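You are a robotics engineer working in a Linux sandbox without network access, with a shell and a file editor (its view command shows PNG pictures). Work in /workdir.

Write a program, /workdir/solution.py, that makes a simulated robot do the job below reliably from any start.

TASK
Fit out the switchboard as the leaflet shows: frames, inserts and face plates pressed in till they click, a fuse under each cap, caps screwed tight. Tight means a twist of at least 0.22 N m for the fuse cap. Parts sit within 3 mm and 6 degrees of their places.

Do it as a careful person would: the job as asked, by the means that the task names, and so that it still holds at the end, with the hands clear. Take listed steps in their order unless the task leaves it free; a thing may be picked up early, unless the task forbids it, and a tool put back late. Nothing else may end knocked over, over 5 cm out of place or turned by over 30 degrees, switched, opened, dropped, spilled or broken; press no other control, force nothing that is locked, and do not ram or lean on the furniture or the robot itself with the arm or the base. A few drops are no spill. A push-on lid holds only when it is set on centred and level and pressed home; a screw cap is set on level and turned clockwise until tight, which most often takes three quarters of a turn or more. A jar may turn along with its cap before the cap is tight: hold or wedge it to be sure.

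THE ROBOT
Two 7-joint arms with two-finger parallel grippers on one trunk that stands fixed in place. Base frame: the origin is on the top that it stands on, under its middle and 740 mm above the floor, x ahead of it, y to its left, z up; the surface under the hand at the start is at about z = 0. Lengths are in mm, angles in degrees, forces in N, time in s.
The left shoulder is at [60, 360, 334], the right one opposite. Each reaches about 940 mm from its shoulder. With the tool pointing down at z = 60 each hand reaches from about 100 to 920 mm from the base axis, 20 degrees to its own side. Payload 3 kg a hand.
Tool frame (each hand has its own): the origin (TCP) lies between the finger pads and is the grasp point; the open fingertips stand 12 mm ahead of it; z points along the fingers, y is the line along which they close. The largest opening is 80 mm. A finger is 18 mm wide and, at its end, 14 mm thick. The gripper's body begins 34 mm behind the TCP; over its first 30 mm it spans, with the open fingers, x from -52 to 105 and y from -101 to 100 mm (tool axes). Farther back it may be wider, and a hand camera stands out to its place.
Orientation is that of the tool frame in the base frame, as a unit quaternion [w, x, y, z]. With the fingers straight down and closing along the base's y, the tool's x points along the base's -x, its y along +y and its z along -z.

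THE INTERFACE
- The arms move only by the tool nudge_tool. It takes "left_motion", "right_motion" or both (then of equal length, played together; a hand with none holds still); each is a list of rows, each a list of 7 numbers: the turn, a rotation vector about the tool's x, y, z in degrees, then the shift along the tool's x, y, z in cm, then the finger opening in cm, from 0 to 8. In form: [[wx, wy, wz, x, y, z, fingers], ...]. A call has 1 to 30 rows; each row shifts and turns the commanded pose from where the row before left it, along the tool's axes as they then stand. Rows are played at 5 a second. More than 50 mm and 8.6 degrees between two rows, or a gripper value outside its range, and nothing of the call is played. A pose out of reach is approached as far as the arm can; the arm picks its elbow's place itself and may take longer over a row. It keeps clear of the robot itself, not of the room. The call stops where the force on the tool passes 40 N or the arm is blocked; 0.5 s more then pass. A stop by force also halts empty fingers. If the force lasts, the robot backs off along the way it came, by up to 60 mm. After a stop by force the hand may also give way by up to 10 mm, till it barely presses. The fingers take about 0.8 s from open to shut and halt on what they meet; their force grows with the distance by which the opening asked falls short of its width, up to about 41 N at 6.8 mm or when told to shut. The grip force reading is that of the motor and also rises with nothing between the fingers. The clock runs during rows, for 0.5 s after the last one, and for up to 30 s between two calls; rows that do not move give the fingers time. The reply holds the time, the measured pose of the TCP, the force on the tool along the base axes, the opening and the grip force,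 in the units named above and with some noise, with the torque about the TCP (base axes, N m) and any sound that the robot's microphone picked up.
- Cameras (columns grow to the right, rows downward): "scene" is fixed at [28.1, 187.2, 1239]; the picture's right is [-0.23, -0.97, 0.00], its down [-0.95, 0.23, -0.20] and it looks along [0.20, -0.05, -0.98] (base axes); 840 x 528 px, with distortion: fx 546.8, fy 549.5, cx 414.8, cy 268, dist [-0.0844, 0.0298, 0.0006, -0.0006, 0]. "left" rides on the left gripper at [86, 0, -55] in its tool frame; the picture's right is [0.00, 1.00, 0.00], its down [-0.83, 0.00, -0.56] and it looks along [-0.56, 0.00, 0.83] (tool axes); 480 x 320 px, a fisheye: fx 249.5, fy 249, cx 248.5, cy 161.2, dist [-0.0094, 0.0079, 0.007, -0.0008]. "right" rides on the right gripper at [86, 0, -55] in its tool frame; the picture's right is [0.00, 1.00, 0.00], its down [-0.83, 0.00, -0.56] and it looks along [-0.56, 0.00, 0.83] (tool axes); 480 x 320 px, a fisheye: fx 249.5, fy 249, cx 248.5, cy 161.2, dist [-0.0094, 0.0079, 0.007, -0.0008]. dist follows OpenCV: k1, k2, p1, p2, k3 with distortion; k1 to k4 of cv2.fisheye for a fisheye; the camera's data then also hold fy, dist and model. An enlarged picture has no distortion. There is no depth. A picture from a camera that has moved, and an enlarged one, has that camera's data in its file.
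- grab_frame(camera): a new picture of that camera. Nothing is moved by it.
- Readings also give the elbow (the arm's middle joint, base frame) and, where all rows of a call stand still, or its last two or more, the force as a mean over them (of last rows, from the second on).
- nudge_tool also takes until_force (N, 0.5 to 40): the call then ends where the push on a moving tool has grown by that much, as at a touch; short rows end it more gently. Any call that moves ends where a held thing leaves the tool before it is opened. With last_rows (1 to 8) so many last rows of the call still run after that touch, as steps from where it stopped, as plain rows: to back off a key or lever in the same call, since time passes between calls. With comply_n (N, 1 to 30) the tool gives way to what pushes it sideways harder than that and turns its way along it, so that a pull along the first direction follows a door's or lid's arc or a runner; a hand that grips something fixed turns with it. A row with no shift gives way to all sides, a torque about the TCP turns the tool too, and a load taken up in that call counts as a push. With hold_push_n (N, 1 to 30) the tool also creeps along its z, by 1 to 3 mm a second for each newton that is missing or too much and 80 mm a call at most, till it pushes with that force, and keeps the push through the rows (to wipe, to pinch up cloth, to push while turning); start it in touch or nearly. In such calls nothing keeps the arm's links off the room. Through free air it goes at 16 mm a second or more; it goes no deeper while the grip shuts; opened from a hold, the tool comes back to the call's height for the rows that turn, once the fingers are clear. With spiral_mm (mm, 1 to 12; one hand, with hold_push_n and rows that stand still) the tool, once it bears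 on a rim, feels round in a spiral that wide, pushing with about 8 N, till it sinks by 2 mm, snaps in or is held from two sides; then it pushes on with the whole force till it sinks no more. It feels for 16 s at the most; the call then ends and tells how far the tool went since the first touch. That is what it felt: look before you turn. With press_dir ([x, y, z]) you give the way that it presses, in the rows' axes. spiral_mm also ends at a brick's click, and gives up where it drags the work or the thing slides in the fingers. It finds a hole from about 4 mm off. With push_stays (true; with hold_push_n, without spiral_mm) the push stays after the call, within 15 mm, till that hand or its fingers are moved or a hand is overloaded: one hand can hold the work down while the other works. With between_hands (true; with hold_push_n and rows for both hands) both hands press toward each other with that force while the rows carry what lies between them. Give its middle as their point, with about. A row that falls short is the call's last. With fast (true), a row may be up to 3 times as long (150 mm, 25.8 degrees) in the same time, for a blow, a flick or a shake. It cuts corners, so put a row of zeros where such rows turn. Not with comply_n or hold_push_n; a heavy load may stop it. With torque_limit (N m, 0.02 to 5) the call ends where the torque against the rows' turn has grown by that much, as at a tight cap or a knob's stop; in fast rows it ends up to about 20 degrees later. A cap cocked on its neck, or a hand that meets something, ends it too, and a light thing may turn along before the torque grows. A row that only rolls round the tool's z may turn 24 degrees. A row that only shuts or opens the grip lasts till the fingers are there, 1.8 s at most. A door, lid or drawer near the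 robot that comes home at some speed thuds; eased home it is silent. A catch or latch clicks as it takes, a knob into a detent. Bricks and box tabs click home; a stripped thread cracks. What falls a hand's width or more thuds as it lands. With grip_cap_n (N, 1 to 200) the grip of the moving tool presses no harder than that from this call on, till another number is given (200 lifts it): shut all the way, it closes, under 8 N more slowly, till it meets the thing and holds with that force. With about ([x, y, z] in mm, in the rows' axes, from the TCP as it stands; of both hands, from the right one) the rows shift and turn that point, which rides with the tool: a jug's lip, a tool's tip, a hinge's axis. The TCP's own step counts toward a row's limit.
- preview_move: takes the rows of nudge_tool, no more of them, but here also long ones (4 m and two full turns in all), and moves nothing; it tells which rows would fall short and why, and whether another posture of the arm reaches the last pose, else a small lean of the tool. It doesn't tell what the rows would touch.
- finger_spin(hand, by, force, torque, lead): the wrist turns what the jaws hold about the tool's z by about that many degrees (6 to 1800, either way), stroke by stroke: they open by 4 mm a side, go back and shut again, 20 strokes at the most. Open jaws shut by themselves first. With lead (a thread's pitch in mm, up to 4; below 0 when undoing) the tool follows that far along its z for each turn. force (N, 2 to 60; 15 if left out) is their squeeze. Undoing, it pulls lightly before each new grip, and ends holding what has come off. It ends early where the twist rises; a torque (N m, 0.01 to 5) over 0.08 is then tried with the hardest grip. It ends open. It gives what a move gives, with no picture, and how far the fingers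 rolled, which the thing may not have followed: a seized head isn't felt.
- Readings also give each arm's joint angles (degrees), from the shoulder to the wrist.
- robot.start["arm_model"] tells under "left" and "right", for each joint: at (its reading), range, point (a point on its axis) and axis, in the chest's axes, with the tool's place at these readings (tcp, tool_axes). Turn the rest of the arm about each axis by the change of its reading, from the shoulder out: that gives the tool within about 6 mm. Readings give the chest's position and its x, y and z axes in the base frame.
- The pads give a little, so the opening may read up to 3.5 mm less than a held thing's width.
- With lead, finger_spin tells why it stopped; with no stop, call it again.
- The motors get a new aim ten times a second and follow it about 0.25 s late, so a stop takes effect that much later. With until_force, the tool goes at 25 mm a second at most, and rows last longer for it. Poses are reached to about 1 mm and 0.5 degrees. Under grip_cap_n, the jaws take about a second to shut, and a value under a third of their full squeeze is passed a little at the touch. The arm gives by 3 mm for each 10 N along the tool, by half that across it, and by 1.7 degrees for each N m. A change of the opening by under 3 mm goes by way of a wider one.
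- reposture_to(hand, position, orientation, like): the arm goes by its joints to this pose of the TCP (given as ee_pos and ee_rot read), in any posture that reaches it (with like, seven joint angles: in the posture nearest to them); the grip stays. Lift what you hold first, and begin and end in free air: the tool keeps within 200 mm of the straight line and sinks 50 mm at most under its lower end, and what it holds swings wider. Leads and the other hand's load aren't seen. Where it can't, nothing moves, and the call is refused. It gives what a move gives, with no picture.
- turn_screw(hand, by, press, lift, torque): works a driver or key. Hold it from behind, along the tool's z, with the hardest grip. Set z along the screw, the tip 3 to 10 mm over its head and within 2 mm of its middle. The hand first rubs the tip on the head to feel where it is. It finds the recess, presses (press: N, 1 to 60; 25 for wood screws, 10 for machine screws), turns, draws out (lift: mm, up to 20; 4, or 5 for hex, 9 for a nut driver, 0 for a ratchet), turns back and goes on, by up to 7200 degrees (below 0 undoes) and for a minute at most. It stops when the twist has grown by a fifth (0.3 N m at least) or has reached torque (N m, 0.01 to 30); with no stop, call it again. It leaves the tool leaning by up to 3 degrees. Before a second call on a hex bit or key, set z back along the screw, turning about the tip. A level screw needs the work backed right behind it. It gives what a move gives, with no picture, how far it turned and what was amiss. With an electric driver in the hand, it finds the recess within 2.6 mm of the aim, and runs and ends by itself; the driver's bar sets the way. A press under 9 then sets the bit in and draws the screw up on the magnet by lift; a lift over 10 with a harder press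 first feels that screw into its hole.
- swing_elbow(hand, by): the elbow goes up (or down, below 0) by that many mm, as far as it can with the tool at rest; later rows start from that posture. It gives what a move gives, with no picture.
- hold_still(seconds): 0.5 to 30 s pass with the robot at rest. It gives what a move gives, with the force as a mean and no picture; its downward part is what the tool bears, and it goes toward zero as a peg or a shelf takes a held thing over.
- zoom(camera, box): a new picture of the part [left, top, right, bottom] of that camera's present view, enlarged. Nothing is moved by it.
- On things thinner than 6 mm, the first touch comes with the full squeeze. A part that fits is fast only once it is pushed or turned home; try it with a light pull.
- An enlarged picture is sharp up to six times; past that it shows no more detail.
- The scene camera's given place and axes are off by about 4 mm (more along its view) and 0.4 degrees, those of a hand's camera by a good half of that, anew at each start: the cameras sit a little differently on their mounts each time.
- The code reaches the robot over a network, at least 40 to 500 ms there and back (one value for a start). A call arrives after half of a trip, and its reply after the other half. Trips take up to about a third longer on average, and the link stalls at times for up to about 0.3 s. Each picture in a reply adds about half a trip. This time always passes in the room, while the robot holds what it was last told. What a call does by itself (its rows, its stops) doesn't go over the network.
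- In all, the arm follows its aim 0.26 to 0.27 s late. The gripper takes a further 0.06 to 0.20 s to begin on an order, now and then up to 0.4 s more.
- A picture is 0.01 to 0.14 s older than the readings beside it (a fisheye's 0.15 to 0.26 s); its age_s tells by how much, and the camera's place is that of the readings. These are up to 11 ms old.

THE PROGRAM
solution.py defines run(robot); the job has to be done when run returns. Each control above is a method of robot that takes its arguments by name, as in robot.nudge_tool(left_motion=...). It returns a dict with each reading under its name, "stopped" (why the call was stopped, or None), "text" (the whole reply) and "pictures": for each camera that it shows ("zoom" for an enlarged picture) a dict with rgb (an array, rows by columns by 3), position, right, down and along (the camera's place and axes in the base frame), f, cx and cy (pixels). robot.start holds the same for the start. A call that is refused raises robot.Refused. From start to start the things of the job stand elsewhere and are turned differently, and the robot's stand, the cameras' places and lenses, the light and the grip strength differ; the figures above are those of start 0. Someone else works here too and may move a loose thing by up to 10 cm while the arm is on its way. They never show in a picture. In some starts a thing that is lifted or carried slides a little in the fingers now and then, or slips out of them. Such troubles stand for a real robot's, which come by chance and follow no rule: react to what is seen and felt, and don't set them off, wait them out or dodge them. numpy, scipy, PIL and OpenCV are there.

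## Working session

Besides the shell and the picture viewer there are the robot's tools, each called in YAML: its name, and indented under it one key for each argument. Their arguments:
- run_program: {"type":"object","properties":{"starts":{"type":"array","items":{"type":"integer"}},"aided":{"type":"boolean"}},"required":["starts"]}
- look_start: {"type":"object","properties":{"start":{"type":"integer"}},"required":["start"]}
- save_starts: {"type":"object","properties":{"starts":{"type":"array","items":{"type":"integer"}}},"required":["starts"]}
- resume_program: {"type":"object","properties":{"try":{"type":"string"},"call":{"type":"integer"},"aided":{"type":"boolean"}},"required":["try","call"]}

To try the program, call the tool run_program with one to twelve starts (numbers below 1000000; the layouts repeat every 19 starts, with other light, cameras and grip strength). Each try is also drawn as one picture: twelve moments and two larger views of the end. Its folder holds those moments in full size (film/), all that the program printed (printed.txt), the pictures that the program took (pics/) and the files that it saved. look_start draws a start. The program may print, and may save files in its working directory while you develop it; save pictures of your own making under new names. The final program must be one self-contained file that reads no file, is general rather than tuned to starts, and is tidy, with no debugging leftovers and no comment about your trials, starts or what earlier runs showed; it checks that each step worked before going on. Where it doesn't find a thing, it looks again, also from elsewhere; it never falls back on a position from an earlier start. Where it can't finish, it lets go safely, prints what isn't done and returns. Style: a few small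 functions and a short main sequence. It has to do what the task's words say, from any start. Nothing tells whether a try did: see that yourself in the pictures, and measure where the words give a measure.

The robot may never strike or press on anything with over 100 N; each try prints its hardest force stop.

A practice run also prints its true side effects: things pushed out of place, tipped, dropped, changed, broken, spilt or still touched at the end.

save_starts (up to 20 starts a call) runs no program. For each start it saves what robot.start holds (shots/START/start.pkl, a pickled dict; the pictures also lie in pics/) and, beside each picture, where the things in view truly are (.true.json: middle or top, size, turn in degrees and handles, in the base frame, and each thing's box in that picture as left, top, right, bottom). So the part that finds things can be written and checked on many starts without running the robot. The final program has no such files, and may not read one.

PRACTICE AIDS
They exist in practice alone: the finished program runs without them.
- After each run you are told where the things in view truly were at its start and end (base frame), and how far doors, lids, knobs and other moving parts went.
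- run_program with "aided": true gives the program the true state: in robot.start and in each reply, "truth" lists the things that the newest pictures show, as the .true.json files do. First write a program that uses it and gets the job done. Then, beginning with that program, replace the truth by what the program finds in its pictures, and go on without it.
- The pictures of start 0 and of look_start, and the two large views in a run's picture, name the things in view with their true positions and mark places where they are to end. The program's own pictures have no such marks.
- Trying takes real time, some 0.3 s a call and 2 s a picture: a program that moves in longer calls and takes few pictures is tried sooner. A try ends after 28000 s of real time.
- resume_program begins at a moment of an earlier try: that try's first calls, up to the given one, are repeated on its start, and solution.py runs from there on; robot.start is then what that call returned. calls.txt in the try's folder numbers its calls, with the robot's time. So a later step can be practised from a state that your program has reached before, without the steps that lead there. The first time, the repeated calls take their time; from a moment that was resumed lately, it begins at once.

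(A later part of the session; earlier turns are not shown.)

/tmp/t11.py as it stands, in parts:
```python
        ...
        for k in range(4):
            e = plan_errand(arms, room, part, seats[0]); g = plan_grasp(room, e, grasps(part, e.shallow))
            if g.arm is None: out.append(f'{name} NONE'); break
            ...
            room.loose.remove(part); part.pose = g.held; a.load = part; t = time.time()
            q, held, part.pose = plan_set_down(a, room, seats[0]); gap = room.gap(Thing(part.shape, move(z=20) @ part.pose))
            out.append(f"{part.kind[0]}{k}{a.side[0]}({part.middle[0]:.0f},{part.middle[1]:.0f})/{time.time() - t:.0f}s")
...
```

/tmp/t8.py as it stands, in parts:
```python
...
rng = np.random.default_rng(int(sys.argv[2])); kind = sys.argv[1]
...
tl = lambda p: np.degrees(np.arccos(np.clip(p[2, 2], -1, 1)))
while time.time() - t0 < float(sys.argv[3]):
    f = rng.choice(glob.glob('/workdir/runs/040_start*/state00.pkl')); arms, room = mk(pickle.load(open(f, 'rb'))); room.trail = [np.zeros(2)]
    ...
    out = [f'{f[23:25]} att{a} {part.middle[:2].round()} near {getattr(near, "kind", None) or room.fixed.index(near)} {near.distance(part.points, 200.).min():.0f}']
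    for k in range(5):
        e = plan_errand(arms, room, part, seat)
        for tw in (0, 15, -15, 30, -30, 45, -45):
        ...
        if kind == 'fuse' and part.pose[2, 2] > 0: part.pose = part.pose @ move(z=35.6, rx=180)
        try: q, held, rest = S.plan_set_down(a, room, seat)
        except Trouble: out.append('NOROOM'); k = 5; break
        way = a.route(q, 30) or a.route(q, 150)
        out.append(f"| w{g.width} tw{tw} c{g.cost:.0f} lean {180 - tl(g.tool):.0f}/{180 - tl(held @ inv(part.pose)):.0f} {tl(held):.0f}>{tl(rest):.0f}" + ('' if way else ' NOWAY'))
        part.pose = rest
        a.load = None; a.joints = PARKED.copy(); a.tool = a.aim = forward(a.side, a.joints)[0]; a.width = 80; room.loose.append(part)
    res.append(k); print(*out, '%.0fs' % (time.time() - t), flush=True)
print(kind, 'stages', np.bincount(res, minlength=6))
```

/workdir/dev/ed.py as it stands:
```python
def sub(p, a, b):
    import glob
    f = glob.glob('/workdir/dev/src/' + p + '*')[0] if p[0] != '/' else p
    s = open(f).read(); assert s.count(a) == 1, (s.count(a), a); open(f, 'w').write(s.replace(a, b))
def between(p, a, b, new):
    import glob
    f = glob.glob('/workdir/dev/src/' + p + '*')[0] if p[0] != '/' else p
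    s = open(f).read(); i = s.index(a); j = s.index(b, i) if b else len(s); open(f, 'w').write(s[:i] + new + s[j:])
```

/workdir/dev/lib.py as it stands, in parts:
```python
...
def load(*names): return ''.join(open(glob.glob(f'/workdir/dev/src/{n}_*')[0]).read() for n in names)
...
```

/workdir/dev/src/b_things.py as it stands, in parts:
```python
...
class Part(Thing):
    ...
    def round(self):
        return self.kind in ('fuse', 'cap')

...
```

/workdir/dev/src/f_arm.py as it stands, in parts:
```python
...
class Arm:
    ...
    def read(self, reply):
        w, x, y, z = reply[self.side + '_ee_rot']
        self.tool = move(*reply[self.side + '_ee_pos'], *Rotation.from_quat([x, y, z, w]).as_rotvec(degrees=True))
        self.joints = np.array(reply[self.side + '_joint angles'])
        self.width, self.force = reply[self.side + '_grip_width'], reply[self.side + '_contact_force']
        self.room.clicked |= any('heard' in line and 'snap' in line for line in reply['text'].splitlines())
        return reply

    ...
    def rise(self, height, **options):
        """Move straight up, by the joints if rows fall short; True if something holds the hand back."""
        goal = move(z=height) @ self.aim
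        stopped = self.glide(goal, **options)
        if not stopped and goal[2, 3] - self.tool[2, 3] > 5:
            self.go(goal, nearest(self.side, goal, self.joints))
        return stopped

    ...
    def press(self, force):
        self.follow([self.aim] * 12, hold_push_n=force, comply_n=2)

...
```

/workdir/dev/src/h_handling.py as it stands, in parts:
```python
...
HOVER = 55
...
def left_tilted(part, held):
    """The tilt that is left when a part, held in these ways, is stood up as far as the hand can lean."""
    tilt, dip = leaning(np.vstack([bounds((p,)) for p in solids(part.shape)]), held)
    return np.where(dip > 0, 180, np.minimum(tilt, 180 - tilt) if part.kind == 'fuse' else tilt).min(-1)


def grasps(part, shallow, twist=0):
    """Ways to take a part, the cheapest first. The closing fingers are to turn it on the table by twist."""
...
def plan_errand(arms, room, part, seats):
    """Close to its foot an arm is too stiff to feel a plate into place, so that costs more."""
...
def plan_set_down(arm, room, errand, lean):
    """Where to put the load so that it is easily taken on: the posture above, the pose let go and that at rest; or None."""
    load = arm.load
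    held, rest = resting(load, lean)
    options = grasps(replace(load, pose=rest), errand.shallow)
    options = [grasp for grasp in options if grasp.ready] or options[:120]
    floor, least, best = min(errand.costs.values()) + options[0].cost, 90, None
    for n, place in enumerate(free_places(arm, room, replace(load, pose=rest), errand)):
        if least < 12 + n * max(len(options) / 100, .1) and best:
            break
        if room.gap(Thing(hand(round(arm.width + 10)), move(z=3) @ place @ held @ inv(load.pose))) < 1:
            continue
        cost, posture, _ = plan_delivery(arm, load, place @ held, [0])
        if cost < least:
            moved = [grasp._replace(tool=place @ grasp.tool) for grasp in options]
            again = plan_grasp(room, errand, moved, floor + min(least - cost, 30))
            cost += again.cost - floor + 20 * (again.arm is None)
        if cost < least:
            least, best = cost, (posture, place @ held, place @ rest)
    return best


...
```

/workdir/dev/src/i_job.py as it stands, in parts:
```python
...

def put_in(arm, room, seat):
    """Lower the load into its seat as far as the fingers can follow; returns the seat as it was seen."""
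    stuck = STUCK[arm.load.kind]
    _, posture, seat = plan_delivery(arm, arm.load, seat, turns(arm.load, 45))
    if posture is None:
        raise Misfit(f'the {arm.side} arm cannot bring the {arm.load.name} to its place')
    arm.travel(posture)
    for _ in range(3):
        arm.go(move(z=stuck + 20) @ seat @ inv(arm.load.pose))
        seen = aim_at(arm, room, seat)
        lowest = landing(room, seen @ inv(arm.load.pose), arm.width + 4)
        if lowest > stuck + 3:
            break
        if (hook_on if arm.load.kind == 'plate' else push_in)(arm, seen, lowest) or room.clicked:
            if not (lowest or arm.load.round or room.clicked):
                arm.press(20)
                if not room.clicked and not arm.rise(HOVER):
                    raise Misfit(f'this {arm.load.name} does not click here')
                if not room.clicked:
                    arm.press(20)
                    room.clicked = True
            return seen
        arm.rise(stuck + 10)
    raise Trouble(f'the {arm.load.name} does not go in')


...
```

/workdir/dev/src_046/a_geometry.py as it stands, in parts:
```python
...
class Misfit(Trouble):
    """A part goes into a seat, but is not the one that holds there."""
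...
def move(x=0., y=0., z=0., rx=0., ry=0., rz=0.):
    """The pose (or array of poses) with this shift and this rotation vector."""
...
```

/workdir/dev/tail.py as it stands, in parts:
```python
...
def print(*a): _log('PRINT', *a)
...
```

```bash
cd /workdir; PYTHONPATH=dev python - <<'E'
from ed import *
between('i', "            if not (lowest or arm.load.round or room.clicked):", "            return seen", '''            if not (lowest or arm.load.round or room.clicked or clicks(arm)):
                raise Misfit(f'this {arm.load.name} does not click here')
''')
sub('i', "def put_in(arm, room, seat):", '''def clicks(arm):
    """Press the load home; True if it is heard to click or else cannot be lifted off again."""
    arm.press(20)
    if not arm.room.clicked and arm.rise(HOVER):
        arm.press(20)
        arm.room.clicked = True
    return arm.room.clicked


def put_in(arm, room, seat):''')
E
dev/build; sed -i 's/plan_errand(arms, room, part, seats\[0\])/plan_errand(arms, room, part, seats)/; s/plan_set_down(a, room, seats\[0\])/plan_set_down(a, room, e, 90)/' /tmp/t11.py
python - <<'E'
s=open('/tmp/t8.py').read()
s=s.replace("plan_errand(arms, room, part, seat)","plan_errand(arms, room, part, [seat])").replace("""try: q, held, rest = S.plan_set_down(a, room, seat)
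        except Trouble: out.append('NOROOM'); k = 5; break""","""a.load.pose = move(rng.normal(0, .5), 0, rng.normal(0, .5)) @ a.load.pose
        plan = S.plan_set_down(a, room, e, 90) or out.append('FALLBACK') or S.plan_set_down(a, room, e, 30)
        if not plan: out.append('NOROOM'); k = 5; break
        q, held, rest = plan""")
open('/tmp/t8.py','w').write(s)
E
(timeout 500 dev/py /tmp/t11.py 0 > /tmp/o0.txt; timeout 300 dev/py /tmp/t8.py cap 1 200 >> /tmp/o0.txt) 2>&1 & (timeout 500 dev/py /tmp/t11.py 1 > /tmp/o1.txt;  timeout 300 dev/py /tmp/t8.py fuse 1 200 >> /tmp/o1.txt) 2>&1 ; wait; cut -c1-200 /tmp/o0.txt /tmp/o1.txt
```

```text
1861 solution.py
53 f0l(340,-280)/2s f0l(220,-10)/1s i0r(190,140)/0s p0l(400,-130)/1s p0l(370,-100)/0s
55 i0r(490,45)/0s i0r(490,-645)/0s i0r(490,45)/0s p0l(520,45)/1s f0l(190,-135)/1s
57 f0r(580,-325)/0s f0l(490,65)/1s i0r(550,-175)/0s i0l(490,5)/0s i0l(460,-25)/0s p0l(160,5)/1s
59 f0l(280,400)/1s i0l(460,40)/0s p0l(160,10)/0s p0l(160,10)/1s
61 f0r(160,20)/1s i0l(160,-160)/1s i0l(490,20)/0s i0r(160,-10)/1s c0r(490,-10)/1s
59 att0 [508.   2.] near 6 44 | w34 tw0 c35 lean 22/38 30>0 5s
61 att1 [ 390. -316.] near 5 19 | w34 tw0 c82 lean 30/56 95>90 | w34 tw0 c64 lean 27/22 90>90 | w34 tw0 c34 lean 0/60 30>0 19s
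59 att0 [ 401. -127.] near stand 29 | w34 tw0 c35 lean 22/37 30>0 4s
55 att1 [ 416. -316.] near stand 15 | w34 tw0 c80 lean 30/52 98>90 | w34 tw0 c64 lean 17/7 90>90 | w34 tw0 c34 lean 0/60 30>0 20s
58 att1 [335. -94.] near 5 75 | w34 tw0 c78 lean 30/54 96>90 | w34 tw0 c32 lean 15/55 19>0 9s
54 att1 [ 375. -515.] near stand 61 | w34 tw0 c79 lean 30/54 96>90 | w34 tw0 c34 lean 0/60 30>0 7s
58 att1 [178. -19.] near 5 77 | w34 tw0 c78 lean 30/54 96>90 | w34 tw0 c32 lean 8/57 25>0 18s
57 att1 [ 396. -388.] near cap 120 | w34 tw0 c78 lean 30/54 96>90 | w34 tw0 c28 lean 23/56 12>0 7s
53 att1 [489. 297.] near 5 56 | w34 tw0 c85 lean 22/54 104>90 | w34 tw0 c30 lean 15/56 20>0 12s
56 att1 [382. -78.] near stand 48 | w34 tw0 c78 lean 30/54 96>90 | w34 tw0 c29 lean 45/34 11>0 9s
53 att0 [477. 167.] near 5 43 | w34 tw0 c31 lean 30/36 24>0 3s
56 att1 [ 418. -113.] near stand 24 | w34 tw0 c78 lean 30/54 96>90 | w34 tw0 c29 lean 45/34 10>0 11s
56 att1 [284. -61.] near 5 60 | w34 tw0 c78 lean 30/54 96>90 | w34 tw0 c29 lean 45/34 10>0 13s
61 att0 [ 425. -402.] near stand 16 | w34 tw0 c37 lean 33/54 6>0 4s
58 att0 [359. -32.] near 5 12 | w34 tw0 c31 lean 37/36 17>0 5s
54 att1 [ 311. -494.] near 5 78 | w34 tw0 c79 lean 52/31 96>90 | w34 tw0 c34 lean 0/60 30>0 10s
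62 att0 [ 274. -194.] near 1 157 | w34 tw0 c28 lean 52/34 3>0 5s
60 att1 [398. 186.] near 5 13 | w34 tw0 c78 lean 30/54 96>90 | w34 tw0 c29 lean 23/54 13>0 8s
61 att1 [ 376. -380.] near stand 55 | w34 tw0 c79 lean 30/54 96>90 | w34 tw0 c64 lean 27/23 90>90 | w34 tw0 c35 lean 0/60 30>0 19s
53 att0 [ 508. -145.] near stand 48 | w34 tw0 c27 lean 30/54 6>0 3s
61 att0 [ 344. -424.] near cap 19 | w34 tw0 c34 lean 22/56 12>0 4s
55 att0 [ 255. -368.] near 5 68 | w34 tw0 c29 lean 52/34 3>0 3s
62 att1 [187. -36.] near 5 80 | w34 tw0 c78 lean 30/54 96>90 | w34 tw0 c30 lean 23/54 13>0 13s
cap stages [ 0  9 11  3  0  0]
54 i0l(190,-150)/0s i0r(280,30)/0s i0r(460,-60)/0s i0r(490,-90)/0s p0l(550,180)/0s f0l(160,-150)/2s c0r(490,0)/1s
56 f0r(160,200)/0s f0l(190,-10)/1s i0r(550,-190)/0s i0r(160,140)/1s i0l(370,-70)/0s i0l(370,-70)/0s p0l(400,-130)/1s p0l(190,-10)/0s
58 f0l(160,20)/1s i0r(550,-160)/0s i0l(370,-70)/0s i0l(400,-130)/0s i0l(370,-70)/0s p0l(400,-130)/1s p0l(400,-130)/1s f0r(520,-130)/1s f1r(520,-130)/1s
60 f0l(460,-115)/0s f0l(460,-115)/0s f0l(460,-115)/0s i0r(520,-115)/0s i0r(160,155)/0s p0l(460,-115)/0s p0l(280,-25)/0s p0l(460,-115)/0s c0l(340,5)/1s
62 f0l(250,-65)/1s f0l(280,-65)/0s i0r(580,-275)/0s i0l(400,-35)/0s p0l(340,-65)/0s p0l(340,-65)/0s c0r(400,-35)/0s
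59 att0 [286. -96.] near 5 6 | w35.6 tw0 c74 lean 0/0 90>90 | w12 tw0 c56 lean 0/2 88>90 | w12 tw0 c56 lean 0/0 90>90 | w12 tw0 c56 lean 0/0 90>90 | w12 tw0 c56 lean 0/2 88>90 29s
58 att0 [471. 112.] near 5 33 | w12 tw0 c57 lean 8/6 88>90 | w12 tw0 c32 lean 23/63 5>0 8s
56 att0 [307.  -4.] near 5 7 | w12 tw0 c34 lean 22/61 6>0 4s
62 att0 [453.  63.] near 5 22 | w12 tw0 c60 lean 0/2 88>90 | w12 tw0 c32 lean 30/60 0>0 9s
57 att0 [ 346. -135.] near 5 22 | w12 tw0 c56 lean 8/6 88>90 | w12 tw0 c57 lean 8/8 90>90 | w12 tw0 c56 lean 8/8 90>90 | w12 tw0 c56 lean 0/0 90>90 | w12 tw0 c56 lean 0/0 90>90 22s
62 att0 [399. -21.] near 5 24 | w12 tw0 c32 lean 22/63 5>0 5s
61 att0 [ 458. -172.] near 5 30 | w35.6 tw0 c74 lean 15/0 90>90 | w12 tw0 c56 lean 0/2 88>90 | w12 tw0 c33 lean 30/60 0>0 22s
60 att0 [ 405. -238.] near fuse 103 | w12 tw0 c35 lean 30/60 0>0 6s
59 att0 [219. -31.] near 5 26 | w35.6 tw0 c73 lean 0/0 90>90 | w12 tw0 c40 lean 38/40 12>0 18s
56 att0 [437. -99.] near stand 8 | w12 tw0 c32 lean 30/60 0>0 6s
61 att0 [ 437. -139.] near 5 10 | w35.6 tw0 c75 lean 15/0 90>90 | w12 tw0 c30 lean 30/60 0>0 12s
54 att0 [ 296. -443.] near 5 36 | w12 tw0 c51 lean 30/60 0>0 6s
53 att0 [ 246. -155.] near 5 164 | w12 tw0 c31 lean 30/60 0>0 4s
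62 att0 [368.  -7.] near 5 10 | w12 tw0 c32 lean 30/60 0>0 5s
59 att0 [ 319. -199.] near fuse 55 | w12 tw0 c37 lean 22/63 5>0 6s
58 att0 [474.  20.] near stand 4 | w12 tw0 c56 lean 0/0 90>90 | w12 tw0 c32 lean 23/63 5>0 7s
61 att0 [ 437. -231.] near 5 1 | w12 tw0 c31 lean 30/60 0>0 4s
59 att0 [ 279. -176.] near 5 76 | w12 tw0 c35 lean 22/63 5>0 6s
53 att0 [ 249. -198.] near 1 138 | w12 tw0 c31 lean 30/60 0>0 4s
53 att0 [203. 257.] near 5 52 | w35.6 tw0 c83 lean 15/0 90>90 | w12 tw0 c35 lean 22/61 6>0 33s
fuse stages [ 0 11  6  1  2  0]
```

```bash
cd /workdir; sed -e 's/while time.time() - t0 < float(sys.argv\[3\]):/for IT in range(5):/' -e 's/    for k in range(5):/    for k in range(3 * (IT in (0, 4))):/' -e 's/^        part.pose = rest/        part.pose = rest; out.append(f"{a.side} {part.middle[:2].round()} {part.pose[:2,2].round(1)} {[round(c) for c in e.costs.values()]} own {[q.cost for q in grasps(part, e.shallow) if np.allclose(q.held, g.held, atol=.1)]}")/' -e 's/res.append(k)/res.append(0)/' /tmp/t8.py > /tmp/t8b.py; sed -i 's/move(rng.normal(0, .5), 0, rng.normal(0, .5)) @ //' /tmp/t8b.py; cat >> /tmp/t8b.py <<'E'
part.pose = move(450,-100,6,ry=90)
gs=grasps(part, False); print(len(gs))
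for n in range(0,400,20): g=gs[n]; print(n, '%.1f'%g.cost, g.width, g.tool[:3,2], left_tilted(part,g.held).round())
E
dev/py /tmp/t8b.py fuse 1 200
```

```text
59 att0 [286. -96.] near 5 6 | w35.6 tw0 c74 lean 0/0 90>90 left [490.  40.] [ 0.7 -0.7] [3, 3] own [np.float64(67.11803398874989), np.float64(72.11803398874989)] | w12 tw0 c56 lean 0/0 90>90 left [490.  10.] [ 0.7 -0.7] [3, 3] own [np.float64(50.0), np.float64(51.1180339887499)] | w12 tw0 c56 lean 0/0 90>90 left [490.  10.] [ 0.7 -0.7] [3, 3] own [np.float64(50.0), np.float64(51.1180339887499)] 27s
54 att0 [ 441. -181.] near 5 5 0s
53 att0 [ 273. -163.] near 5 163 0s
60 att0 [408. -82.] near stand 30 0s
59 att0 [ 351. -123.] near 5 5 | w12 tw0 c56 lean 0/0 90>90 left [490.  10.] [ 0.7 -0.7] [3, 3] own [np.float64(50.0), np.float64(51.1180339887499)] | w12 tw0 c56 lean 0/0 90>90 left [490.  40.] [ 0.7 -0.7] [3, 3] own [np.float64(50.0), np.float64(51.1180339887499)] | w12 tw0 c56 lean 0/0 90>90 left [490.  10.] [ 0.7 -0.7] [3, 3] own [np.float64(50.0), np.float64(51.1180339887499)] 20s
fuse stages [5 0 0 0 0 0]
3392
0 22.7 12 [-0.5  -0.   -0.87] 0.0
20 28.4 12 [ 0.38 -0.   -0.92] 6.0
40 32.8 12 [ 0.5  -0.   -0.87] 9.0
60 51.1 12 [ 0. -0. -1.] 52.0
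80 52.0 12 [ 0.  0. -1.] 53.0
100 53.1 12 [ 0. -0. -1.] 53.0
120 53.5 12 [-0.13  0.   -0.99] 36.0
140 54.0 12 [ 0.26  0.   -0.97] 12.0
160 54.4 12 [ 0.13  0.   -0.99] 45.0
180 55.1 12 [ 0.  0. -1.] 37.0
200 55.4 12 [-0.38 -0.   -0.92] 49.0
220 55.8 12 [ 0.5  -0.   -0.87] 45.0
240 56.2 12 [ 0.38  0.   -0.92] 27.0
260 56.8 12 [-0.5  -0.   -0.87] 19.0
280 57.4 12 [-0.38 -0.   -0.92] 33.0
300 58.2 12 [-0.61 -0.   -0.79] 39.0
320 59.6 12 [-0.71  0.   -0.71] 36.0
340 60.5 12 [ 0.71 -0.   -0.71] 12.0
360 67.2 35.6 [-0.    0.13 -0.99] 90.0
380 68.0 35.6 [-0.    0.26 -0.97] 90.0
```

```bash
cd /workdir; PYTHONPATH=dev python - <<'E'
from ed import *
sub('h', "options = [grasp for grasp in options if grasp.ready] or options[:120]", "options = [g for g in options if g.ready] or [g for g in options[:120] if g.cost < options[0].cost + 12]")
E
dev/build; (timeout 400 dev/py /tmp/t8.py fuse 1 240 > /tmp/o0.txt; timeout 300 dev/py /tmp/t8.py cap 2 150 >> /tmp/o0.txt) 2>&1 & (timeout 400 dev/py /tmp/t8.py insert 3 240 > /tmp/o1.txt;  timeout 300 dev/py /tmp/t8.py fuse 2 150 >> /tmp/o1.txt) 2>&1 ; wait; grep -E "stages|NO|FALL|\|.*\|.*\|" /tmp/o0.txt /tmp/o1.txt | cut -c13-220
```

```text
1861 solution.py
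fuse stages [ 0 13  7  0  0  0]
cap stages [ 0  4 10  0  0  0]
57 att2 [468.  33.] near 5 35 | w45 tw0 c85 lean 38/32 111>90 | w45 tw0 c59 lean 0/0 90>90 | w45 tw0 c58 lean 8/8 90>90 | w45 tw0 c39 lean 30/37 23>0 10s
57 att0 [446.  94.] near 5 3 | w25 tw0 c75 lean 7/0 90>90 | w45 tw0 c57 lean 8/3 94>90 | w45 tw0 c36 lean 15/57 18>0 9s
57 att2 [202. -78.] near insert 15 | w23.3 tw0 c78 lean 30/60 90>90 | w23.3 tw0 c59 lean 0/0 90>90 | w23.3 tw0 c33 lean 30/55 5>0 9s
57 att2 [140.  27.] near insert 47 | w23.3 tw0 c80 lean 30/60 90>90 | w23.3 tw0 c59 lean 0/0 90>90 | w23.3 tw0 c32 lean 30/56 4>0 11s
insert stages [ 0 25  9  3  1  0]
fuse stages [ 0 11  6  0  0  0]
```

run_program:
  starts: [95,97,99,101,103,105,107,109,111,113,115,117]

```text
start 95: the program ran to its end; ended at 1685 s after 902 calls; force stops 0; side effects: none; picture: runs/047_start95/film.png
truly, at the start (base frame, mm): cartridge fuse middle [517.0, -231.0, 18.0], turned 101.0 degrees; cartridge fuse middle [274.0, -172.0, 18.0], turned -87.0 degrees; black mounting frame middle [250.0, 412.0, 7.0], turned -38.0 degrees; socket insert middle [562.0, -157.0, 13.0], turned 114.0 degrees; socket insert middle [221.0, -299.0, 13.0], turned -170.0 degrees; socket insert middle [422.0, -400.0, 13.0], turned -153.0 degrees; face plate middle [483.0, 332.0, 5.0], turned -94.0 degrees; grey mounting frame middle [137.0, 562.0, 7.0], turned 178.0 degrees; switch insert middle [187.0, -23.0, 13.0], turned 157.0 degrees; pilot lamp middle [650.0, -224.0, 13.0], turned 125.0 degrees; switch insert middle [168.0, -232.0, 13.0], turned -172.0 degrees; face plate middle [464.0, 471.0, 5.0], turned -90.0 degrees; green mounting frame middle [144.0, 177.0, 7.0], turned 60.0 degrees; blank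 insert middle [210.0, 58.0, 13.0], turned -42.0 degrees; bell push middle [132.0, -120.0, 13.0], turned -77.0 degrees; blank insert middle [327.0, -150.0, 13.0], turned -104.0 degrees
truly, at the end (base frame, mm): cartridge fuse middle [302.0, -36.0, 42.0], turned 100.0 degrees; socket insert middle [364.0, 228.0, 52.0], turned 90.0 degrees; socket insert middle [340.0, 228.0, 52.0], turned 90.0 degrees; socket insert middle [316.0, 228.0, 52.0], turned -90.0 degrees; face plate middle [340.0, 228.0, 57.0], turned 90.0 degrees; switch insert middle [364.0, 142.0, 52.0], turned 91.0 degrees; pilot lamp middle [340.0, 142.0, 52.0], turned -90.0 degrees; switch insert middle [316.0, 142.0, 52.0], turned -90.0 degrees; face plate middle [340.0, 142.0, 57.0], turned -90.0 degrees; green mounting frame middle [340.0, 56.0, 51.0], turned 90.0 degrees; blank insert middle [364.0, 56.0, 52.0], turned -91.0 degrees; bell push middle [340.0, 56.0, 52.0], turned -90.0 degrees; blank insert middle [316.0, 56.0, 52.0], turned -91.0 degrees; face plate middle [340.0, 56.0, 57.0], turned -90.0 degrees; fuse cap middle [302.0, -36.0, 49.0], turned -112.0 degrees; fuse cap middle [378.0, -36.0, 49.0], turned 176.0 degrees
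fitted 19 calls 902 sim 1684.6 real 1656 cpu 228 rss 511

start 97: the program ran to its end; ended at 5818 s after 2119 calls; force stops 1, the hardest at 40 N; side effects: none; picture: runs/047_start97/film.png
truly, at the start (base frame, mm): cartridge fuse middle [399.0, -197.0, 18.0], turned -97.0 degrees; cartridge fuse middle [292.0, -184.0, 18.0], turned 59.0 degrees; black mounting frame middle [152.0, 462.0, 7.0], turned 19.0 degrees; socket insert middle [341.0, -291.0, 13.0], turned 100.0 degrees; socket insert middle [188.0, -189.0, 13.0], turned 86.0 degrees; socket insert middle [445.0, -290.0, 13.0], turned 45.0 degrees; face plate middle [481.0, 150.0, 5.0], turned 10.0 degrees; grey mounting frame middle [438.0, 334.0, 7.0], turned -92.0 degrees; switch insert middle [423.0, -431.0, 13.0], turned 175.0 degrees; pilot lamp middle [210.0, 46.0, 13.0], turned 33.0 degrees; switch insert middle [481.0, -384.0, 13.0], turned -172.0 degrees; face plate middle [486.0, 463.0, 5.0], turned -118.0 degrees; green mounting frame middle [131.0, 70.0, 7.0], turned -173.0 degrees; blank insert middle [501.0, 15.0, 13.0], turned -135.0 degrees; bell push middle [212.0, -21.0, 13.0], turned 107.0 degrees; blank insert middle [124.0, -167.0, 13.0], turned 98.0 degrees
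truly, at the end (base frame, mm): cartridge fuse middle [399.0, -197.0, 18.0], turned -97.0 degrees; cartridge fuse middle [292.0, -184.0, 18.0], turned 59.0 degrees; socket insert middle [340.0, 228.0, 52.0], turned -90.0 degrees; socket insert middle [364.0, 228.0, 52.0], turned 90.0 degrees; socket insert middle [316.0, 228.0, 52.0], turned 91.0 degrees; face plate middle [340.0, 228.0, 57.0], turned -90.0 degrees; grey mounting frame middle [340.0, 142.0, 51.0], turned -90.0 degrees; switch insert middle [316.0, 142.0, 52.0], turned -90.0 degrees; pilot lamp middle [340.0, 142.0, 52.0], turned 90.0 degrees; switch insert middle [364.0, 142.0, 52.0], turned -90.0 degrees; face plate middle [266.0, 126.0, 47.0], turned -74.0 degrees; green mounting frame middle [340.0, 56.0, 51.0], turned -90.0 degrees; blank insert middle [364.0, 56.0, 52.0], turned -90.0 degrees; bell push middle [340.0, 56.0, 52.0], turned 90.0 degrees; blank insert middle [316.0, 56.0, 52.0], turned 89.0 degrees; face plate middle [343.0, 56.0, 60.0], turned 91.0 degrees
fitted 14 calls 2116 sim 5817.7 real 6074 cpu 3197 rss 633

start 99: the program ran to its end; ended at 1886 s after 911 calls; force stops 1, the hardest at 40 N; side effects: none; picture: runs/047_start99/film.png
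truly, at the start (base frame, mm): cartridge fuse middle [451.0, -87.0, 18.0], turned -139.0 degrees; cartridge fuse middle [454.0, -18.0, 18.0], turned 71.0 degrees; black mounting frame middle [341.0, 191.0, 7.0], turned -157.0 degrees; socket insert middle [423.0, -536.0, 13.0], turned -77.0 degrees; socket insert middle [102.0, -202.0, 13.0], turned 0.0 degrees; socket insert middle [485.0, -249.0, 13.0], turned -140.0 degrees; face plate middle [527.0, 130.0, 5.0], turned -83.0 degrees; grey mounting frame middle [238.0, 385.0, 7.0], turned -130.0 degrees; switch insert middle [369.0, -631.0, 13.0], turned -129.0 degrees; pilot lamp middle [249.0, -311.0, 13.0], turned -164.0 degrees; switch insert middle [301.0, -628.0, 13.0], turned -46.0 degrees; face plate middle [465.0, 231.0, 5.0], turned -90.0 degrees; green mounting frame middle [162.0, 197.0, 7.0], turned 23.0 degrees; blank insert middle [570.0, -549.0, 13.0], turned -102.0 degrees; blank insert middle [512.0, -137.0, 13.0], turned 39.0 degrees; face plate middle [570.0, 366.0, 5.0], turned 132.0 degrees
truly, at the end (base frame, mm): cartridge fuse middle [377.0, -236.0, 42.0], turned -141.0 degrees; cartridge fuse middle [302.0, -236.0, 42.0], turned 71.0 degrees; black mounting frame middle [340.0, 28.0, 51.0], turned -90.0 degrees; socket insert middle [316.0, 28.0, 52.0], turned 90.0 degrees; socket insert middle [340.0, 28.0, 52.0], turned -90.0 degrees; socket insert middle [364.0, 28.0, 52.0], turned -90.0 degrees; face plate middle [340.0, 28.0, 57.0], turned -90.0 degrees; switch insert middle [364.0, -58.0, 52.0], turned -90.0 degrees; pilot lamp middle [340.0, -58.0, 52.0], turned -90.0 degrees; switch insert middle [316.0, -58.0, 52.0], turned 90.0 degrees; face plate middle [340.0, -58.0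, 57.0], turned -90.0 degrees; blank insert middle [316.0, -144.0, 52.0], turned -90.0 degrees; bell push middle [340.0, -144.0, 52.0], turned -89.0 degrees; blank insert middle [364.0, -144.0, 52.0], turned 90.0 degrees; face plate middle [340.0, -144.0, 57.0], turned 90.0 degrees; fuse cap middle [302.0, -236.0, 49.0], turned 137.0 degrees
fitted 19 calls 911 sim 1885.7 real 1732 cpu 218 rss 477

start 101: the program ran to its end; ended at 1869 s after 923 calls; force stops 1, the hardest at 40 N; side effects: none; picture: runs/047_start101/film.png
truly, at the start (base frame, mm): cartridge fuse middle [138.0, 30.0, 18.0], turned -133.0 degrees; cartridge fuse middle [467.0, 183.0, 18.0], turned -11.0 degrees; black mounting frame middle [269.0, 752.0, 7.0], turned 93.0 degrees; socket insert middle [643.0, -91.0, 13.0], turned -163.0 degrees; socket insert middle [148.0, 84.0, 13.0], turned -130.0 degrees; socket insert middle [551.0, -79.0, 13.0], turned 86.0 degrees; face plate middle [487.0, 437.0, 5.0], turned -91.0 degrees; grey mounting frame middle [131.0, 545.0, 7.0], turned -21.0 degrees; switch insert middle [234.0, -3.0, 13.0], turned -48.0 degrees; pilot lamp middle [505.0, -274.0, 13.0], turned -27.0 degrees; switch insert middle [282.0, -138.0, 13.0], turned 166.0 degrees; face plate middle [350.0, 587.0, 5.0], turned -126.0 degrees; green mounting frame middle [347.0, 444.0, 7.0], turned 111.0 degrees; blank insert middle [396.0, -165.0, 13.0], turned -161.0 degrees; bell push middle [120.0, -97.0, 13.0], turned -126.0 degrees; blank insert middle [227.0, 126.0, 13.0], turned -75.0 degrees
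truly, at the end (base frame, mm): cartridge fuse middle [377.0, 64.0, 42.0], turned -88.0 degrees; cartridge fuse middle [302.0, 64.0, 42.0], turned -12.0 degrees; black mounting frame middle [340.0, 328.0, 51.0], turned -90.0 degrees; socket insert middle [316.0, 328.0, 52.0], turned 90.0 degrees; socket insert middle [364.0, 328.0, 52.0], turned -89.0 degrees; socket insert middle [340.0, 328.0, 52.0], turned 91.0 degrees; face plate middle [340.0, 328.0, 57.0], turned 90.0 degrees; grey mounting frame middle [340.0, 242.0, 51.0], turned -90.0 degrees; switch insert middle [364.0, 242.0, 52.0], turned 90.0 degrees; pilot lamp middle [340.0, 242.0, 52.0], turned 90.0 degrees; switch insert middle [316.0, 242.0, 52.0], turned -90.0 degrees; face plate middle [340.0, 242.0, 57.0], turned 90.0 degrees; green mounting frame middle [340.0, 156.0, 51.0], turned 90.0 degrees; blank insert middle [316.0, 156.0, 52.0], turned -89.0 degrees; bell push middle [340.0, 156.0, 52.0], turned -91.0 degrees; blank insert middle [364.0, 156.0, 52.0], turned -91.0 degrees
fitted 19 calls 923 sim 1868.4 real 1689 cpu 186 rss 537

start 103: the program ran to its end; ended at 1783 s after 914 calls; force stops 4, the hardest at 40 N; side effects: none; picture: runs/047_start103/film.png
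truly, at the start (base frame, mm): cartridge fuse middle [78.0, -58.0, 18.0], turned 87.0 degrees; cartridge fuse middle [578.0, -195.0, 18.0], turned -81.0 degrees; black mounting frame middle [320.0, 596.0, 7.0], turned -5.0 degrees; socket insert middle [181.0, 75.0, 13.0], turned 157.0 degrees; socket insert middle [411.0, -140.0, 13.0], turned -120.0 degrees; socket insert middle [500.0, -127.0, 13.0], turned -91.0 degrees; face plate middle [502.0, 374.0, 5.0], turned -87.0 degrees; grey mounting frame middle [73.0, 545.0, 7.0], turned -20.0 degrees; switch insert middle [591.0, -17.0, 13.0], turned -71.0 degrees; pilot lamp middle [347.0, -225.0, 13.0], turned 60.0 degrees; switch insert middle [179.0, -46.0, 13.0], turned -175.0 degrees; face plate middle [487.0, 518.0, 5.0], turned -80.0 degrees; green mounting frame middle [288.0, 471.0, 7.0], turned 59.0 degrees; blank insert middle [468.0, 116.0, 13.0], turned 140.0 degrees; bell push middle [604.0, -106.0, 13.0], turned -103.0 degrees; blank insert middle [254.0, -87.0, 13.0], turned -36.0 degrees
truly, at the end (base frame, mm): cartridge fuse middle [302.0, 64.0, 42.0], turned -36.0 degrees; black mounting frame middle [340.0, 328.0, 51.0], turned -90.0 degrees; socket insert middle [364.0, 328.0, 52.0], turned 90.0 degrees; socket insert middle [340.0, 328.0, 52.0], turned -90.0 degrees; socket insert middle [316.0, 328.0, 52.0], turned -90.0 degrees; face plate middle [340.0, 328.0, 57.0], turned -90.0 degrees; grey mounting frame middle [340.0, 242.0, 51.0], turned 90.0 degrees; switch insert middle [316.0, 242.0, 52.0], turned -90.0 degrees; pilot lamp middle [340.0, 242.0, 52.0], turned 89.0 degrees; switch insert middle [364.0, 242.0, 52.0], turned -90.0 degrees; face plate middle [340.0, 242.0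, 57.0], turned -90.0 degrees; green mounting frame middle [340.0, 156.0, 51.0], turned -90.0 degrees; blank insert middle [364.0, 156.0, 52.0], turned 90.0 degrees; bell push middle [340.0, 156.0, 52.0], turned -90.0 degrees; blank insert middle [316.0, 156.0, 52.0], turned 90.0 degrees; face plate middle [340.0, 156.0, 57.0], turned -90.0 degrees
fitted 19 calls 914 sim 1782.7 real 1683 cpu 199 rss 518

start 105: the program ran to its end; ended at 1907 s after 885 calls; force stops 0; side effects: none; picture: runs/047_start105/film.png
truly, at the start (base frame, mm): cartridge fuse middle [551.0, -194.0, 18.0], turned -24.0 degrees; cartridge fuse middle [489.0, -166.0, 18.0], turned -28.0 degrees; black mounting frame middle [219.0, 480.0, 7.0], turned 7.0 degrees; socket insert middle [140.0, 92.0, 13.0], turned -89.0 degrees; socket insert middle [408.0, -220.0, 13.0], turned -59.0 degrees; socket insert middle [558.0, -86.0, 13.0], turned -171.0 degrees; face plate middle [495.0, 423.0, 5.0], turned -99.0 degrees; grey mounting frame middle [250.0, 779.0, 7.0], turned -27.0 degrees; switch insert middle [504.0, 142.0, 13.0], turned 3.0 degrees; pilot lamp middle [239.0, 266.0, 13.0], turned -75.0 degrees; switch insert middle [312.0, -103.0, 13.0], turned -46.0 degrees; face plate middle [516.0, 523.0, 5.0], turned -91.0 degrees; green mounting frame middle [305.0, 620.0, 7.0], turned 36.0 degrees; blank insert middle [376.0, -327.0, 13.0], turned -103.0 degrees; bell push middle [126.0, -156.0, 13.0], turned 62.0 degrees; blank insert middle [185.0, -45.0, 13.0], turned 87.0 degrees
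truly, at the end (base frame, mm): cartridge fuse middle [302.0, 64.0, 42.0], turned 21.0 degrees; cartridge fuse middle [378.0, 64.0, 42.0], turned 16.0 degrees; black mounting frame middle [340.0, 328.0, 51.0], turned -90.0 degrees; socket insert middle [364.0, 328.0, 52.0], turned -91.0 degrees; socket insert middle [316.0, 328.0, 52.0], turned 90.0 degrees; socket insert middle [340.0, 328.0, 52.0], turned -90.0 degrees; face plate middle [340.0, 328.0, 57.0], turned -90.0 degrees; grey mounting frame middle [340.0, 242.0, 51.0], turned 90.0 degrees; switch insert middle [364.0, 242.0, 52.0], turned 90.0 degrees; pilot lamp middle [340.0, 242.0, 52.0], turned -90.0 degrees; switch insert middle [316.0, 242.0, 52.0], turned -90.0 degrees; face plate middle [340.0, 242.0, 57.0], turned -90.0 degrees; green mounting frame middle [340.0, 156.0, 51.0], turned -90.0 degrees; blank insert middle [316.0, 156.0, 52.0], turned -90.0 degrees; bell push middle [340.0, 156.0, 52.0], turned 90.0 degrees; blank insert middle [364.0, 156.0, 52.0], turned 90.0 degrees
fitted 19 calls 884 sim 1906.7 real 1730 cpu 193 rss 476

start 107: the program ran to its end; ended at 2706 s after 1029 calls; force stops 1, the hardest at 40 N; side effects: none; picture: runs/047_start107/film.png
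truly, at the start (base frame, mm): cartridge fuse middle [475.0, 198.0, 18.0], turned -135.0 degrees; cartridge fuse middle [398.0, 242.0, 18.0], turned -155.0 degrees; black mounting frame middle [206.0, 447.0, 7.0], turned 39.0 degrees; socket insert middle [111.0, 39.0, 13.0], turned -161.0 degrees; socket insert middle [500.0, -212.0, 13.0], turned 175.0 degrees; socket insert middle [441.0, 132.0, 13.0], turned 32.0 degrees; face plate middle [411.0, 372.0, 5.0], turned -119.0 degrees; switch insert middle [398.0, -184.0, 13.0], turned -73.0 degrees; pilot lamp middle [235.0, -115.0, 13.0], turned 62.0 degrees; switch insert middle [489.0, -330.0, 13.0], turned -144.0 degrees; face plate middle [558.0, 472.0, 5.0], turned -90.0 degrees; green mounting frame middle [82.0, 223.0, 7.0], turned -9.0 degrees; blank insert middle [83.0, -32.0, 13.0], turned 44.0 degrees; bell push middle [147.0, -181.0, 13.0], turned 19.0 degrees; blank insert middle [186.0, 127.0, 13.0], turned 165.0 degrees; face plate middle [608.0, 591.0, 5.0], turned 65.0 degrees
truly, at the end (base frame, mm): cartridge fuse middle [329.0, 14.0, 42.0], turned 180.0 degrees; cartridge fuse middle [253.0, 14.0, 42.0], turned 161.0 degrees; black mounting frame middle [290.0, 278.0, 51.0], turned -90.0 degrees; socket insert middle [290.0, 278.0, 52.0], turned 90.0 degrees; socket insert middle [266.0, 278.0, 52.0], turned -91.0 degrees; socket insert middle [314.0, 278.0, 52.0], turned 90.0 degrees; face plate middle [290.0, 278.0, 57.0], turned -90.0 degrees; switch insert middle [314.0, 192.0, 52.0], turned -90.0 degrees; pilot lamp middle [290.0, 192.0, 52.0], turned 90.0 degrees; switch insert middle [266.0, 192.0, 52.0], turned -90.0 degrees; face plate middle [290.0, 192.0, 57.0], turned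 90.0 degrees; blank insert middle [266.0, 106.0, 52.0], turned -90.0 degrees; bell push middle [290.0, 106.0, 52.0], turned 90.0 degrees; blank insert middle [314.0, 106.0, 52.0], turned 90.0 degrees; face plate middle [290.0, 106.0, 57.0], turned 90.0 degrees; fuse cap middle [34.0, -233.0, 15.0], turned 143.0 degrees
fitted 18 calls 1029 sim 2706.1 real 3527 cpu 1700 rss 537

start 109: the program ran to its end; ended at 1744 s after 886 calls; force stops 0; side effects: none; picture: runs/047_start109/film.png
truly, at the start (base frame, mm): cartridge fuse middle [227.0, -163.0, 18.0], turned -107.0 degrees; cartridge fuse middle [162.0, 30.0, 18.0], turned 147.0 degrees; black mounting frame middle [426.0, 518.0, 7.0], turned 98.0 degrees; socket insert middle [463.0, 76.0, 13.0], turned 180.0 degrees; socket insert middle [519.0, -277.0, 13.0], turned 128.0 degrees; socket insert middle [266.0, -247.0, 13.0], turned -170.0 degrees; face plate middle [518.0, 420.0, 5.0], turned -95.0 degrees; switch insert middle [329.0, -217.0, 13.0], turned -48.0 degrees; pilot lamp middle [214.0, -55.0, 13.0], turned -89.0 degrees; switch insert middle [382.0, -225.0, 13.0], turned 91.0 degrees; face plate middle [666.0, 513.0, 5.0], turned 79.0 degrees; green mounting frame middle [123.0, 680.0, 7.0], turned -97.0 degrees; blank insert middle [400.0, -137.0, 13.0], turned -107.0 degrees; bell push middle [185.0, 97.0, 13.0], turned -149.0 degrees; blank insert middle [543.0, -182.0, 13.0], turned -23.0 degrees; face plate middle [502.0, 703.0, 5.0], turned 162.0 degrees
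truly, at the end (base frame, mm): cartridge fuse middle [301.0, 64.0, 42.0], turned -62.0 degrees; black mounting frame middle [340.0, 328.0, 51.0], turned -90.0 degrees; socket insert middle [364.0, 328.0, 52.0], turned -91.0 degrees; socket insert middle [316.0, 328.0, 52.0], turned -90.0 degrees; socket insert middle [340.0, 328.0, 52.0], turned 90.0 degrees; face plate middle [340.0, 328.0, 57.0], turned 90.0 degrees; switch insert middle [364.0, 242.0, 52.0], turned 90.0 degrees; pilot lamp middle [340.0, 242.0, 52.0], turned -90.0 degrees; switch insert middle [316.0, 242.0, 52.0], turned 90.0 degrees; face plate middle [340.0, 242.0, 57.0], turned -90.0 degrees; blank insert middle [364.0, 156.0, 52.0], turned -90.0 degrees; bell push middle [340.0, 156.0, 52.0], turned -90.0 degrees; blank insert middle [316.0, 156.0, 52.0], turned -89.0 degrees; face plate middle [340.0, 156.0, 57.0], turned 90.0 degrees; fuse cap middle [302.0, 64.0, 49.0], turned 113.0 degrees; fuse cap middle [378.0, 64.0, 49.0], turned -18.0 degrees
fitted 19 calls 885 sim 1744.2 real 1690 cpu 217 rss 491

start 111: the program ran to its end; ended at 1963 s after 937 calls; force stops 1, the hardest at 40 N; side effects: none; picture: runs/047_start111/film.png
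truly, at the start (base frame, mm): cartridge fuse middle [266.0, -445.0, 18.0], turned -22.0 degrees; cartridge fuse middle [448.0, -129.0, 18.0], turned 66.0 degrees; black mounting frame middle [413.0, 336.0, 7.0], turned 122.0 degrees; socket insert middle [193.0, -284.0, 13.0], turned -157.0 degrees; socket insert middle [383.0, -753.0, 13.0], turned -50.0 degrees; socket insert middle [553.0, -708.0, 13.0], turned -137.0 degrees; face plate middle [464.0, 35.0, 5.0], turned -93.0 degrees; grey mounting frame middle [302.0, 112.0, 7.0], turned -170.0 degrees; switch insert middle [152.0, -649.0, 13.0], turned 12.0 degrees; pilot lamp middle [405.0, -548.0, 13.0], turned -99.0 degrees; switch insert middle [200.0, -422.0, 13.0], turned -172.0 degrees; face plate middle [426.0, 183.0, 5.0], turned -88.0 degrees; green mounting frame middle [152.0, 107.0, 7.0], turned -97.0 degrees; blank insert middle [500.0, -238.0, 13.0], turned -103.0 degrees; bell push middle [287.0, -677.0, 13.0], turned -86.0 degrees; blank insert middle [568.0, -545.0, 13.0], turned -136.0 degrees
truly, at the end (base frame, mm): cartridge fuse middle [302.0, -337.0, 42.0], turned 54.0 degrees; cartridge fuse middle [378.0, -336.0, 42.0], turned 66.0 degrees; black mounting frame middle [340.0, -72.0, 51.0], turned 90.0 degrees; socket insert middle [364.0, -72.0, 52.0], turned 90.0 degrees; socket insert middle [316.0, -72.0, 52.0], turned 90.0 degrees; socket insert middle [340.0, -72.0, 52.0], turned -90.0 degrees; face plate middle [340.0, -72.0, 57.0], turned -90.0 degrees; grey mounting frame middle [340.0, -158.0, 51.0], turned -90.0 degrees; switch insert middle [316.0, -158.0, 52.0], turned 90.0 degrees; pilot lamp middle [340.0, -158.0, 52.0], turned -90.0 degrees; switch insert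 middle [364.0, -158.0, 52.0], turned -91.0 degrees; face plate middle [340.0, -158.0, 57.0], turned 89.0 degrees; blank insert middle [364.0, -244.0, 52.0], turned -90.0 degrees; bell push middle [340.0, -244.0, 52.0], turned -90.0 degrees; blank insert middle [316.0, -244.0, 52.0], turned 91.0 degrees; face plate middle [340.0, -244.0, 57.0], turned 90.0 degrees
fitted 19 calls 937 sim 1963.1 real 1868 cpu 267 rss 548

start 113: the program ran to its end; ended at 1707 s after 915 calls; force stops 1, the hardest at 40 N; side effects: none; picture: runs/047_start113/film.png
truly, at the start (base frame, mm): cartridge fuse middle [219.0, 64.0, 18.0], turned -100.0 degrees; cartridge fuse middle [445.0, -233.0, 18.0], turned 5.0 degrees; black mounting frame middle [178.0, 251.0, 7.0], turned -168.0 degrees; socket insert middle [162.0, 123.0, 13.0], turned 21.0 degrees; socket insert middle [620.0, -40.0, 13.0], turned 69.0 degrees; socket insert middle [387.0, -120.0, 13.0], turned -137.0 degrees; face plate middle [95.0, 565.0, 5.0], turned 180.0 degrees; grey mounting frame middle [349.0, 700.0, 7.0], turned 136.0 degrees; switch insert middle [73.0, -106.0, 13.0], turned -93.0 degrees; pilot lamp middle [281.0, -112.0, 13.0], turned -147.0 degrees; switch insert middle [84.0, 57.0, 13.0], turned 154.0 degrees; face plate middle [485.0, 588.0, 5.0], turned 13.0 degrees; green mounting frame middle [354.0, 481.0, 7.0], turned 110.0 degrees; blank insert middle [307.0, -177.0, 13.0], turned -97.0 degrees; bell push middle [264.0, -60.0, 13.0], turned -4.0 degrees; blank insert middle [86.0, -34.0, 13.0], turned 29.0 degrees
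truly, at the end (base frame, mm): cartridge fuse middle [378.0, 64.0, 42.0], turned -100.0 degrees; cartridge fuse middle [302.0, 64.0, 42.0], turned 50.0 degrees; black mounting frame middle [340.0, 328.0, 51.0], turned -90.0 degrees; socket insert middle [364.0, 328.0, 52.0], turned 90.0 degrees; socket insert middle [316.0, 328.0, 52.0], turned 90.0 degrees; socket insert middle [340.0, 328.0, 52.0], turned -90.0 degrees; face plate middle [340.0, 328.0, 57.0], turned 90.0 degrees; grey mounting frame middle [340.0, 242.0, 51.0], turned 90.0 degrees; switch insert middle [316.0, 242.0, 52.0], turned 90.0 degrees; pilot lamp middle [340.0, 242.0, 52.0], turned -90.0 degrees; switch insert middle [364.0, 242.0, 52.0], turned 89.0 degrees; face plate middle [340.0, 242.0, 57.0], turned 90.0 degrees; green mounting frame middle [340.0, 156.0, 51.0], turned 90.0 degrees; blank insert middle [364.0, 156.0, 52.0], turned -90.0 degrees; bell push middle [340.0, 156.0, 52.0], turned 89.0 degrees; blank insert middle [316.0, 156.0, 52.0], turned 90.0 degrees
fitted 19 calls 915 sim 1707.0 real 1599 cpu 190 rss 485

start 115: the program ran to its end; ended at 1945 s after 940 calls; force stops 1, the hardest at 40 N; side effects: none; picture: runs/047_start115/film.png
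truly, at the start (base frame, mm): cartridge fuse middle [370.0, 10.0, 6.0], turned 90.0 degrees; cartridge fuse middle [254.0, 118.0, 18.0], turned 147.0 degrees; black mounting frame middle [161.0, 197.0, 7.0], turned 117.0 degrees; socket insert middle [305.0, -102.0, 13.0], turned 166.0 degrees; socket insert middle [347.0, -328.0, 13.0], turned -67.0 degrees; socket insert middle [509.0, 63.0, 13.0], turned 142.0 degrees; face plate middle [512.0, 179.0, 5.0], turned -2.0 degrees; grey mounting frame middle [289.0, 724.0, 7.0], turned 52.0 degrees; switch insert middle [81.0, -211.0, 13.0], turned -30.0 degrees; pilot lamp middle [555.0, -115.0, 13.0], turned 52.0 degrees; switch insert middle [454.0, -187.0, 13.0], turned 174.0 degrees; face plate middle [383.0, 487.0, 5.0], turned -89.0 degrees; green mounting frame middle [619.0, 530.0, 7.0], turned -10.0 degrees; blank insert middle [387.0, -259.0, 13.0], turned 176.0 degrees; bell push middle [75.0, -73.0, 13.0], turned 48.0 degrees; blank insert middle [202.0, -311.0, 13.0], turned 97.0 degrees
truly, at the end (base frame, mm): cartridge fuse middle [302.0, 64.0, 42.0], turned -37.0 degrees; cartridge fuse middle [378.0, 64.0, 42.0], turned 102.0 degrees; black mounting frame middle [340.0, 328.0, 51.0], turned 90.0 degrees; socket insert middle [340.0, 328.0, 52.0], turned -89.0 degrees; socket insert middle [316.0, 328.0, 52.0], turned -89.0 degrees; socket insert middle [364.0, 328.0, 52.0], turned 90.0 degrees; face plate middle [340.0, 328.0, 57.0], turned -90.0 degrees; grey mounting frame middle [340.0, 242.0, 51.0], turned 90.0 degrees; switch insert middle [316.0, 242.0, 52.0], turned -90.0 degrees; pilot lamp middle [340.0, 242.0, 52.0], turned 90.0 degrees; switch insert middle [364.0, 242.0, 52.0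], turned -91.0 degrees; face plate middle [340.0, 242.0, 57.0], turned 90.0 degrees; green mounting frame middle [340.0, 156.0, 51.0], turned -90.0 degrees; blank insert middle [364.0, 156.0, 52.0], turned -90.0 degrees; bell push middle [340.0, 156.0, 52.0], turned 90.0 degrees; blank insert middle [316.0, 156.0, 52.0], turned 90.0 degrees
fitted 19 calls 940 sim 1945.1 real 1759 cpu 199 rss 483

start 117: the program ran to its end; ended at 2271 s after 1090 calls; force stops 0; side effects: none; picture: runs/047_start117/film.png
truly, at the start (base frame, mm): cartridge fuse middle [429.0, -231.0, 18.0], turned 2.0 degrees; cartridge fuse middle [340.0, -136.0, 18.0], turned -106.0 degrees; socket insert middle [103.0, 36.0, 13.0], turned -15.0 degrees; socket insert middle [139.0, 147.0, 13.0], turned -131.0 degrees; socket insert middle [461.0, 98.0, 13.0], turned 39.0 degrees; face plate middle [465.0, 481.0, 5.0], turned -99.0 degrees; grey mounting frame middle [245.0, 668.0, 7.0], turned 5.0 degrees; switch insert middle [356.0, -43.0, 13.0], turned -111.0 degrees; pilot lamp middle [176.0, 230.0, 13.0], turned -46.0 degrees; switch insert middle [234.0, -47.0, 13.0], turned -166.0 degrees; face plate middle [290.0, 848.0, 5.0], turned 61.0 degrees; green mounting frame middle [201.0, 521.0, 7.0], turned -73.0 degrees; blank insert middle [439.0, 323.0, 13.0], turned 54.0 degrees; bell push middle [190.0, 34.0, 13.0], turned 2.0 degrees; blank insert middle [351.0, -219.0, 13.0], turned -9.0 degrees; face plate middle [402.0, 621.0, 5.0], turned -44.0 degrees
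truly, at the end (base frame, mm): cartridge fuse middle [252.0, 114.0, 42.0], turned 47.0 degrees; cartridge fuse middle [328.0, 114.0, 42.0], turned -61.0 degrees; socket insert middle [266.0, 378.0, 52.0], turned -90.0 degrees; socket insert middle [314.0, 378.0, 52.0], turned -90.0 degrees; socket insert middle [290.0, 378.0, 52.0], turned 90.0 degrees; face plate middle [290.0, 378.0, 57.0], turned -90.0 degrees; grey mounting frame middle [290.0, 292.0, 51.0], turned 90.0 degrees; switch insert middle [314.0, 292.0, 52.0], turned -90.0 degrees; pilot lamp middle [290.0, 292.0, 52.0], turned 91.0 degrees; switch insert middle [266.0, 292.0, 52.0], turned -90.0 degrees; face plate middle [290.0, 292.0, 57.0], turned -90.0 degrees; green mounting frame middle [290.0, 206.0, 51.0], turned -90.0 degrees; blank insert middle [314.0, 206.0, 52.0], turned 90.0 degrees; bell push middle [290.0, 206.0, 52.0], turned 90.0 degrees; blank insert middle [266.0, 206.0, 52.0], turned 90.0 degrees; face plate middle [290.0, 206.0, 57.0], turned -90.0 degrees
fitted 19 calls 1090 sim 2270.8 real 2090 cpu 369 rss 650
```

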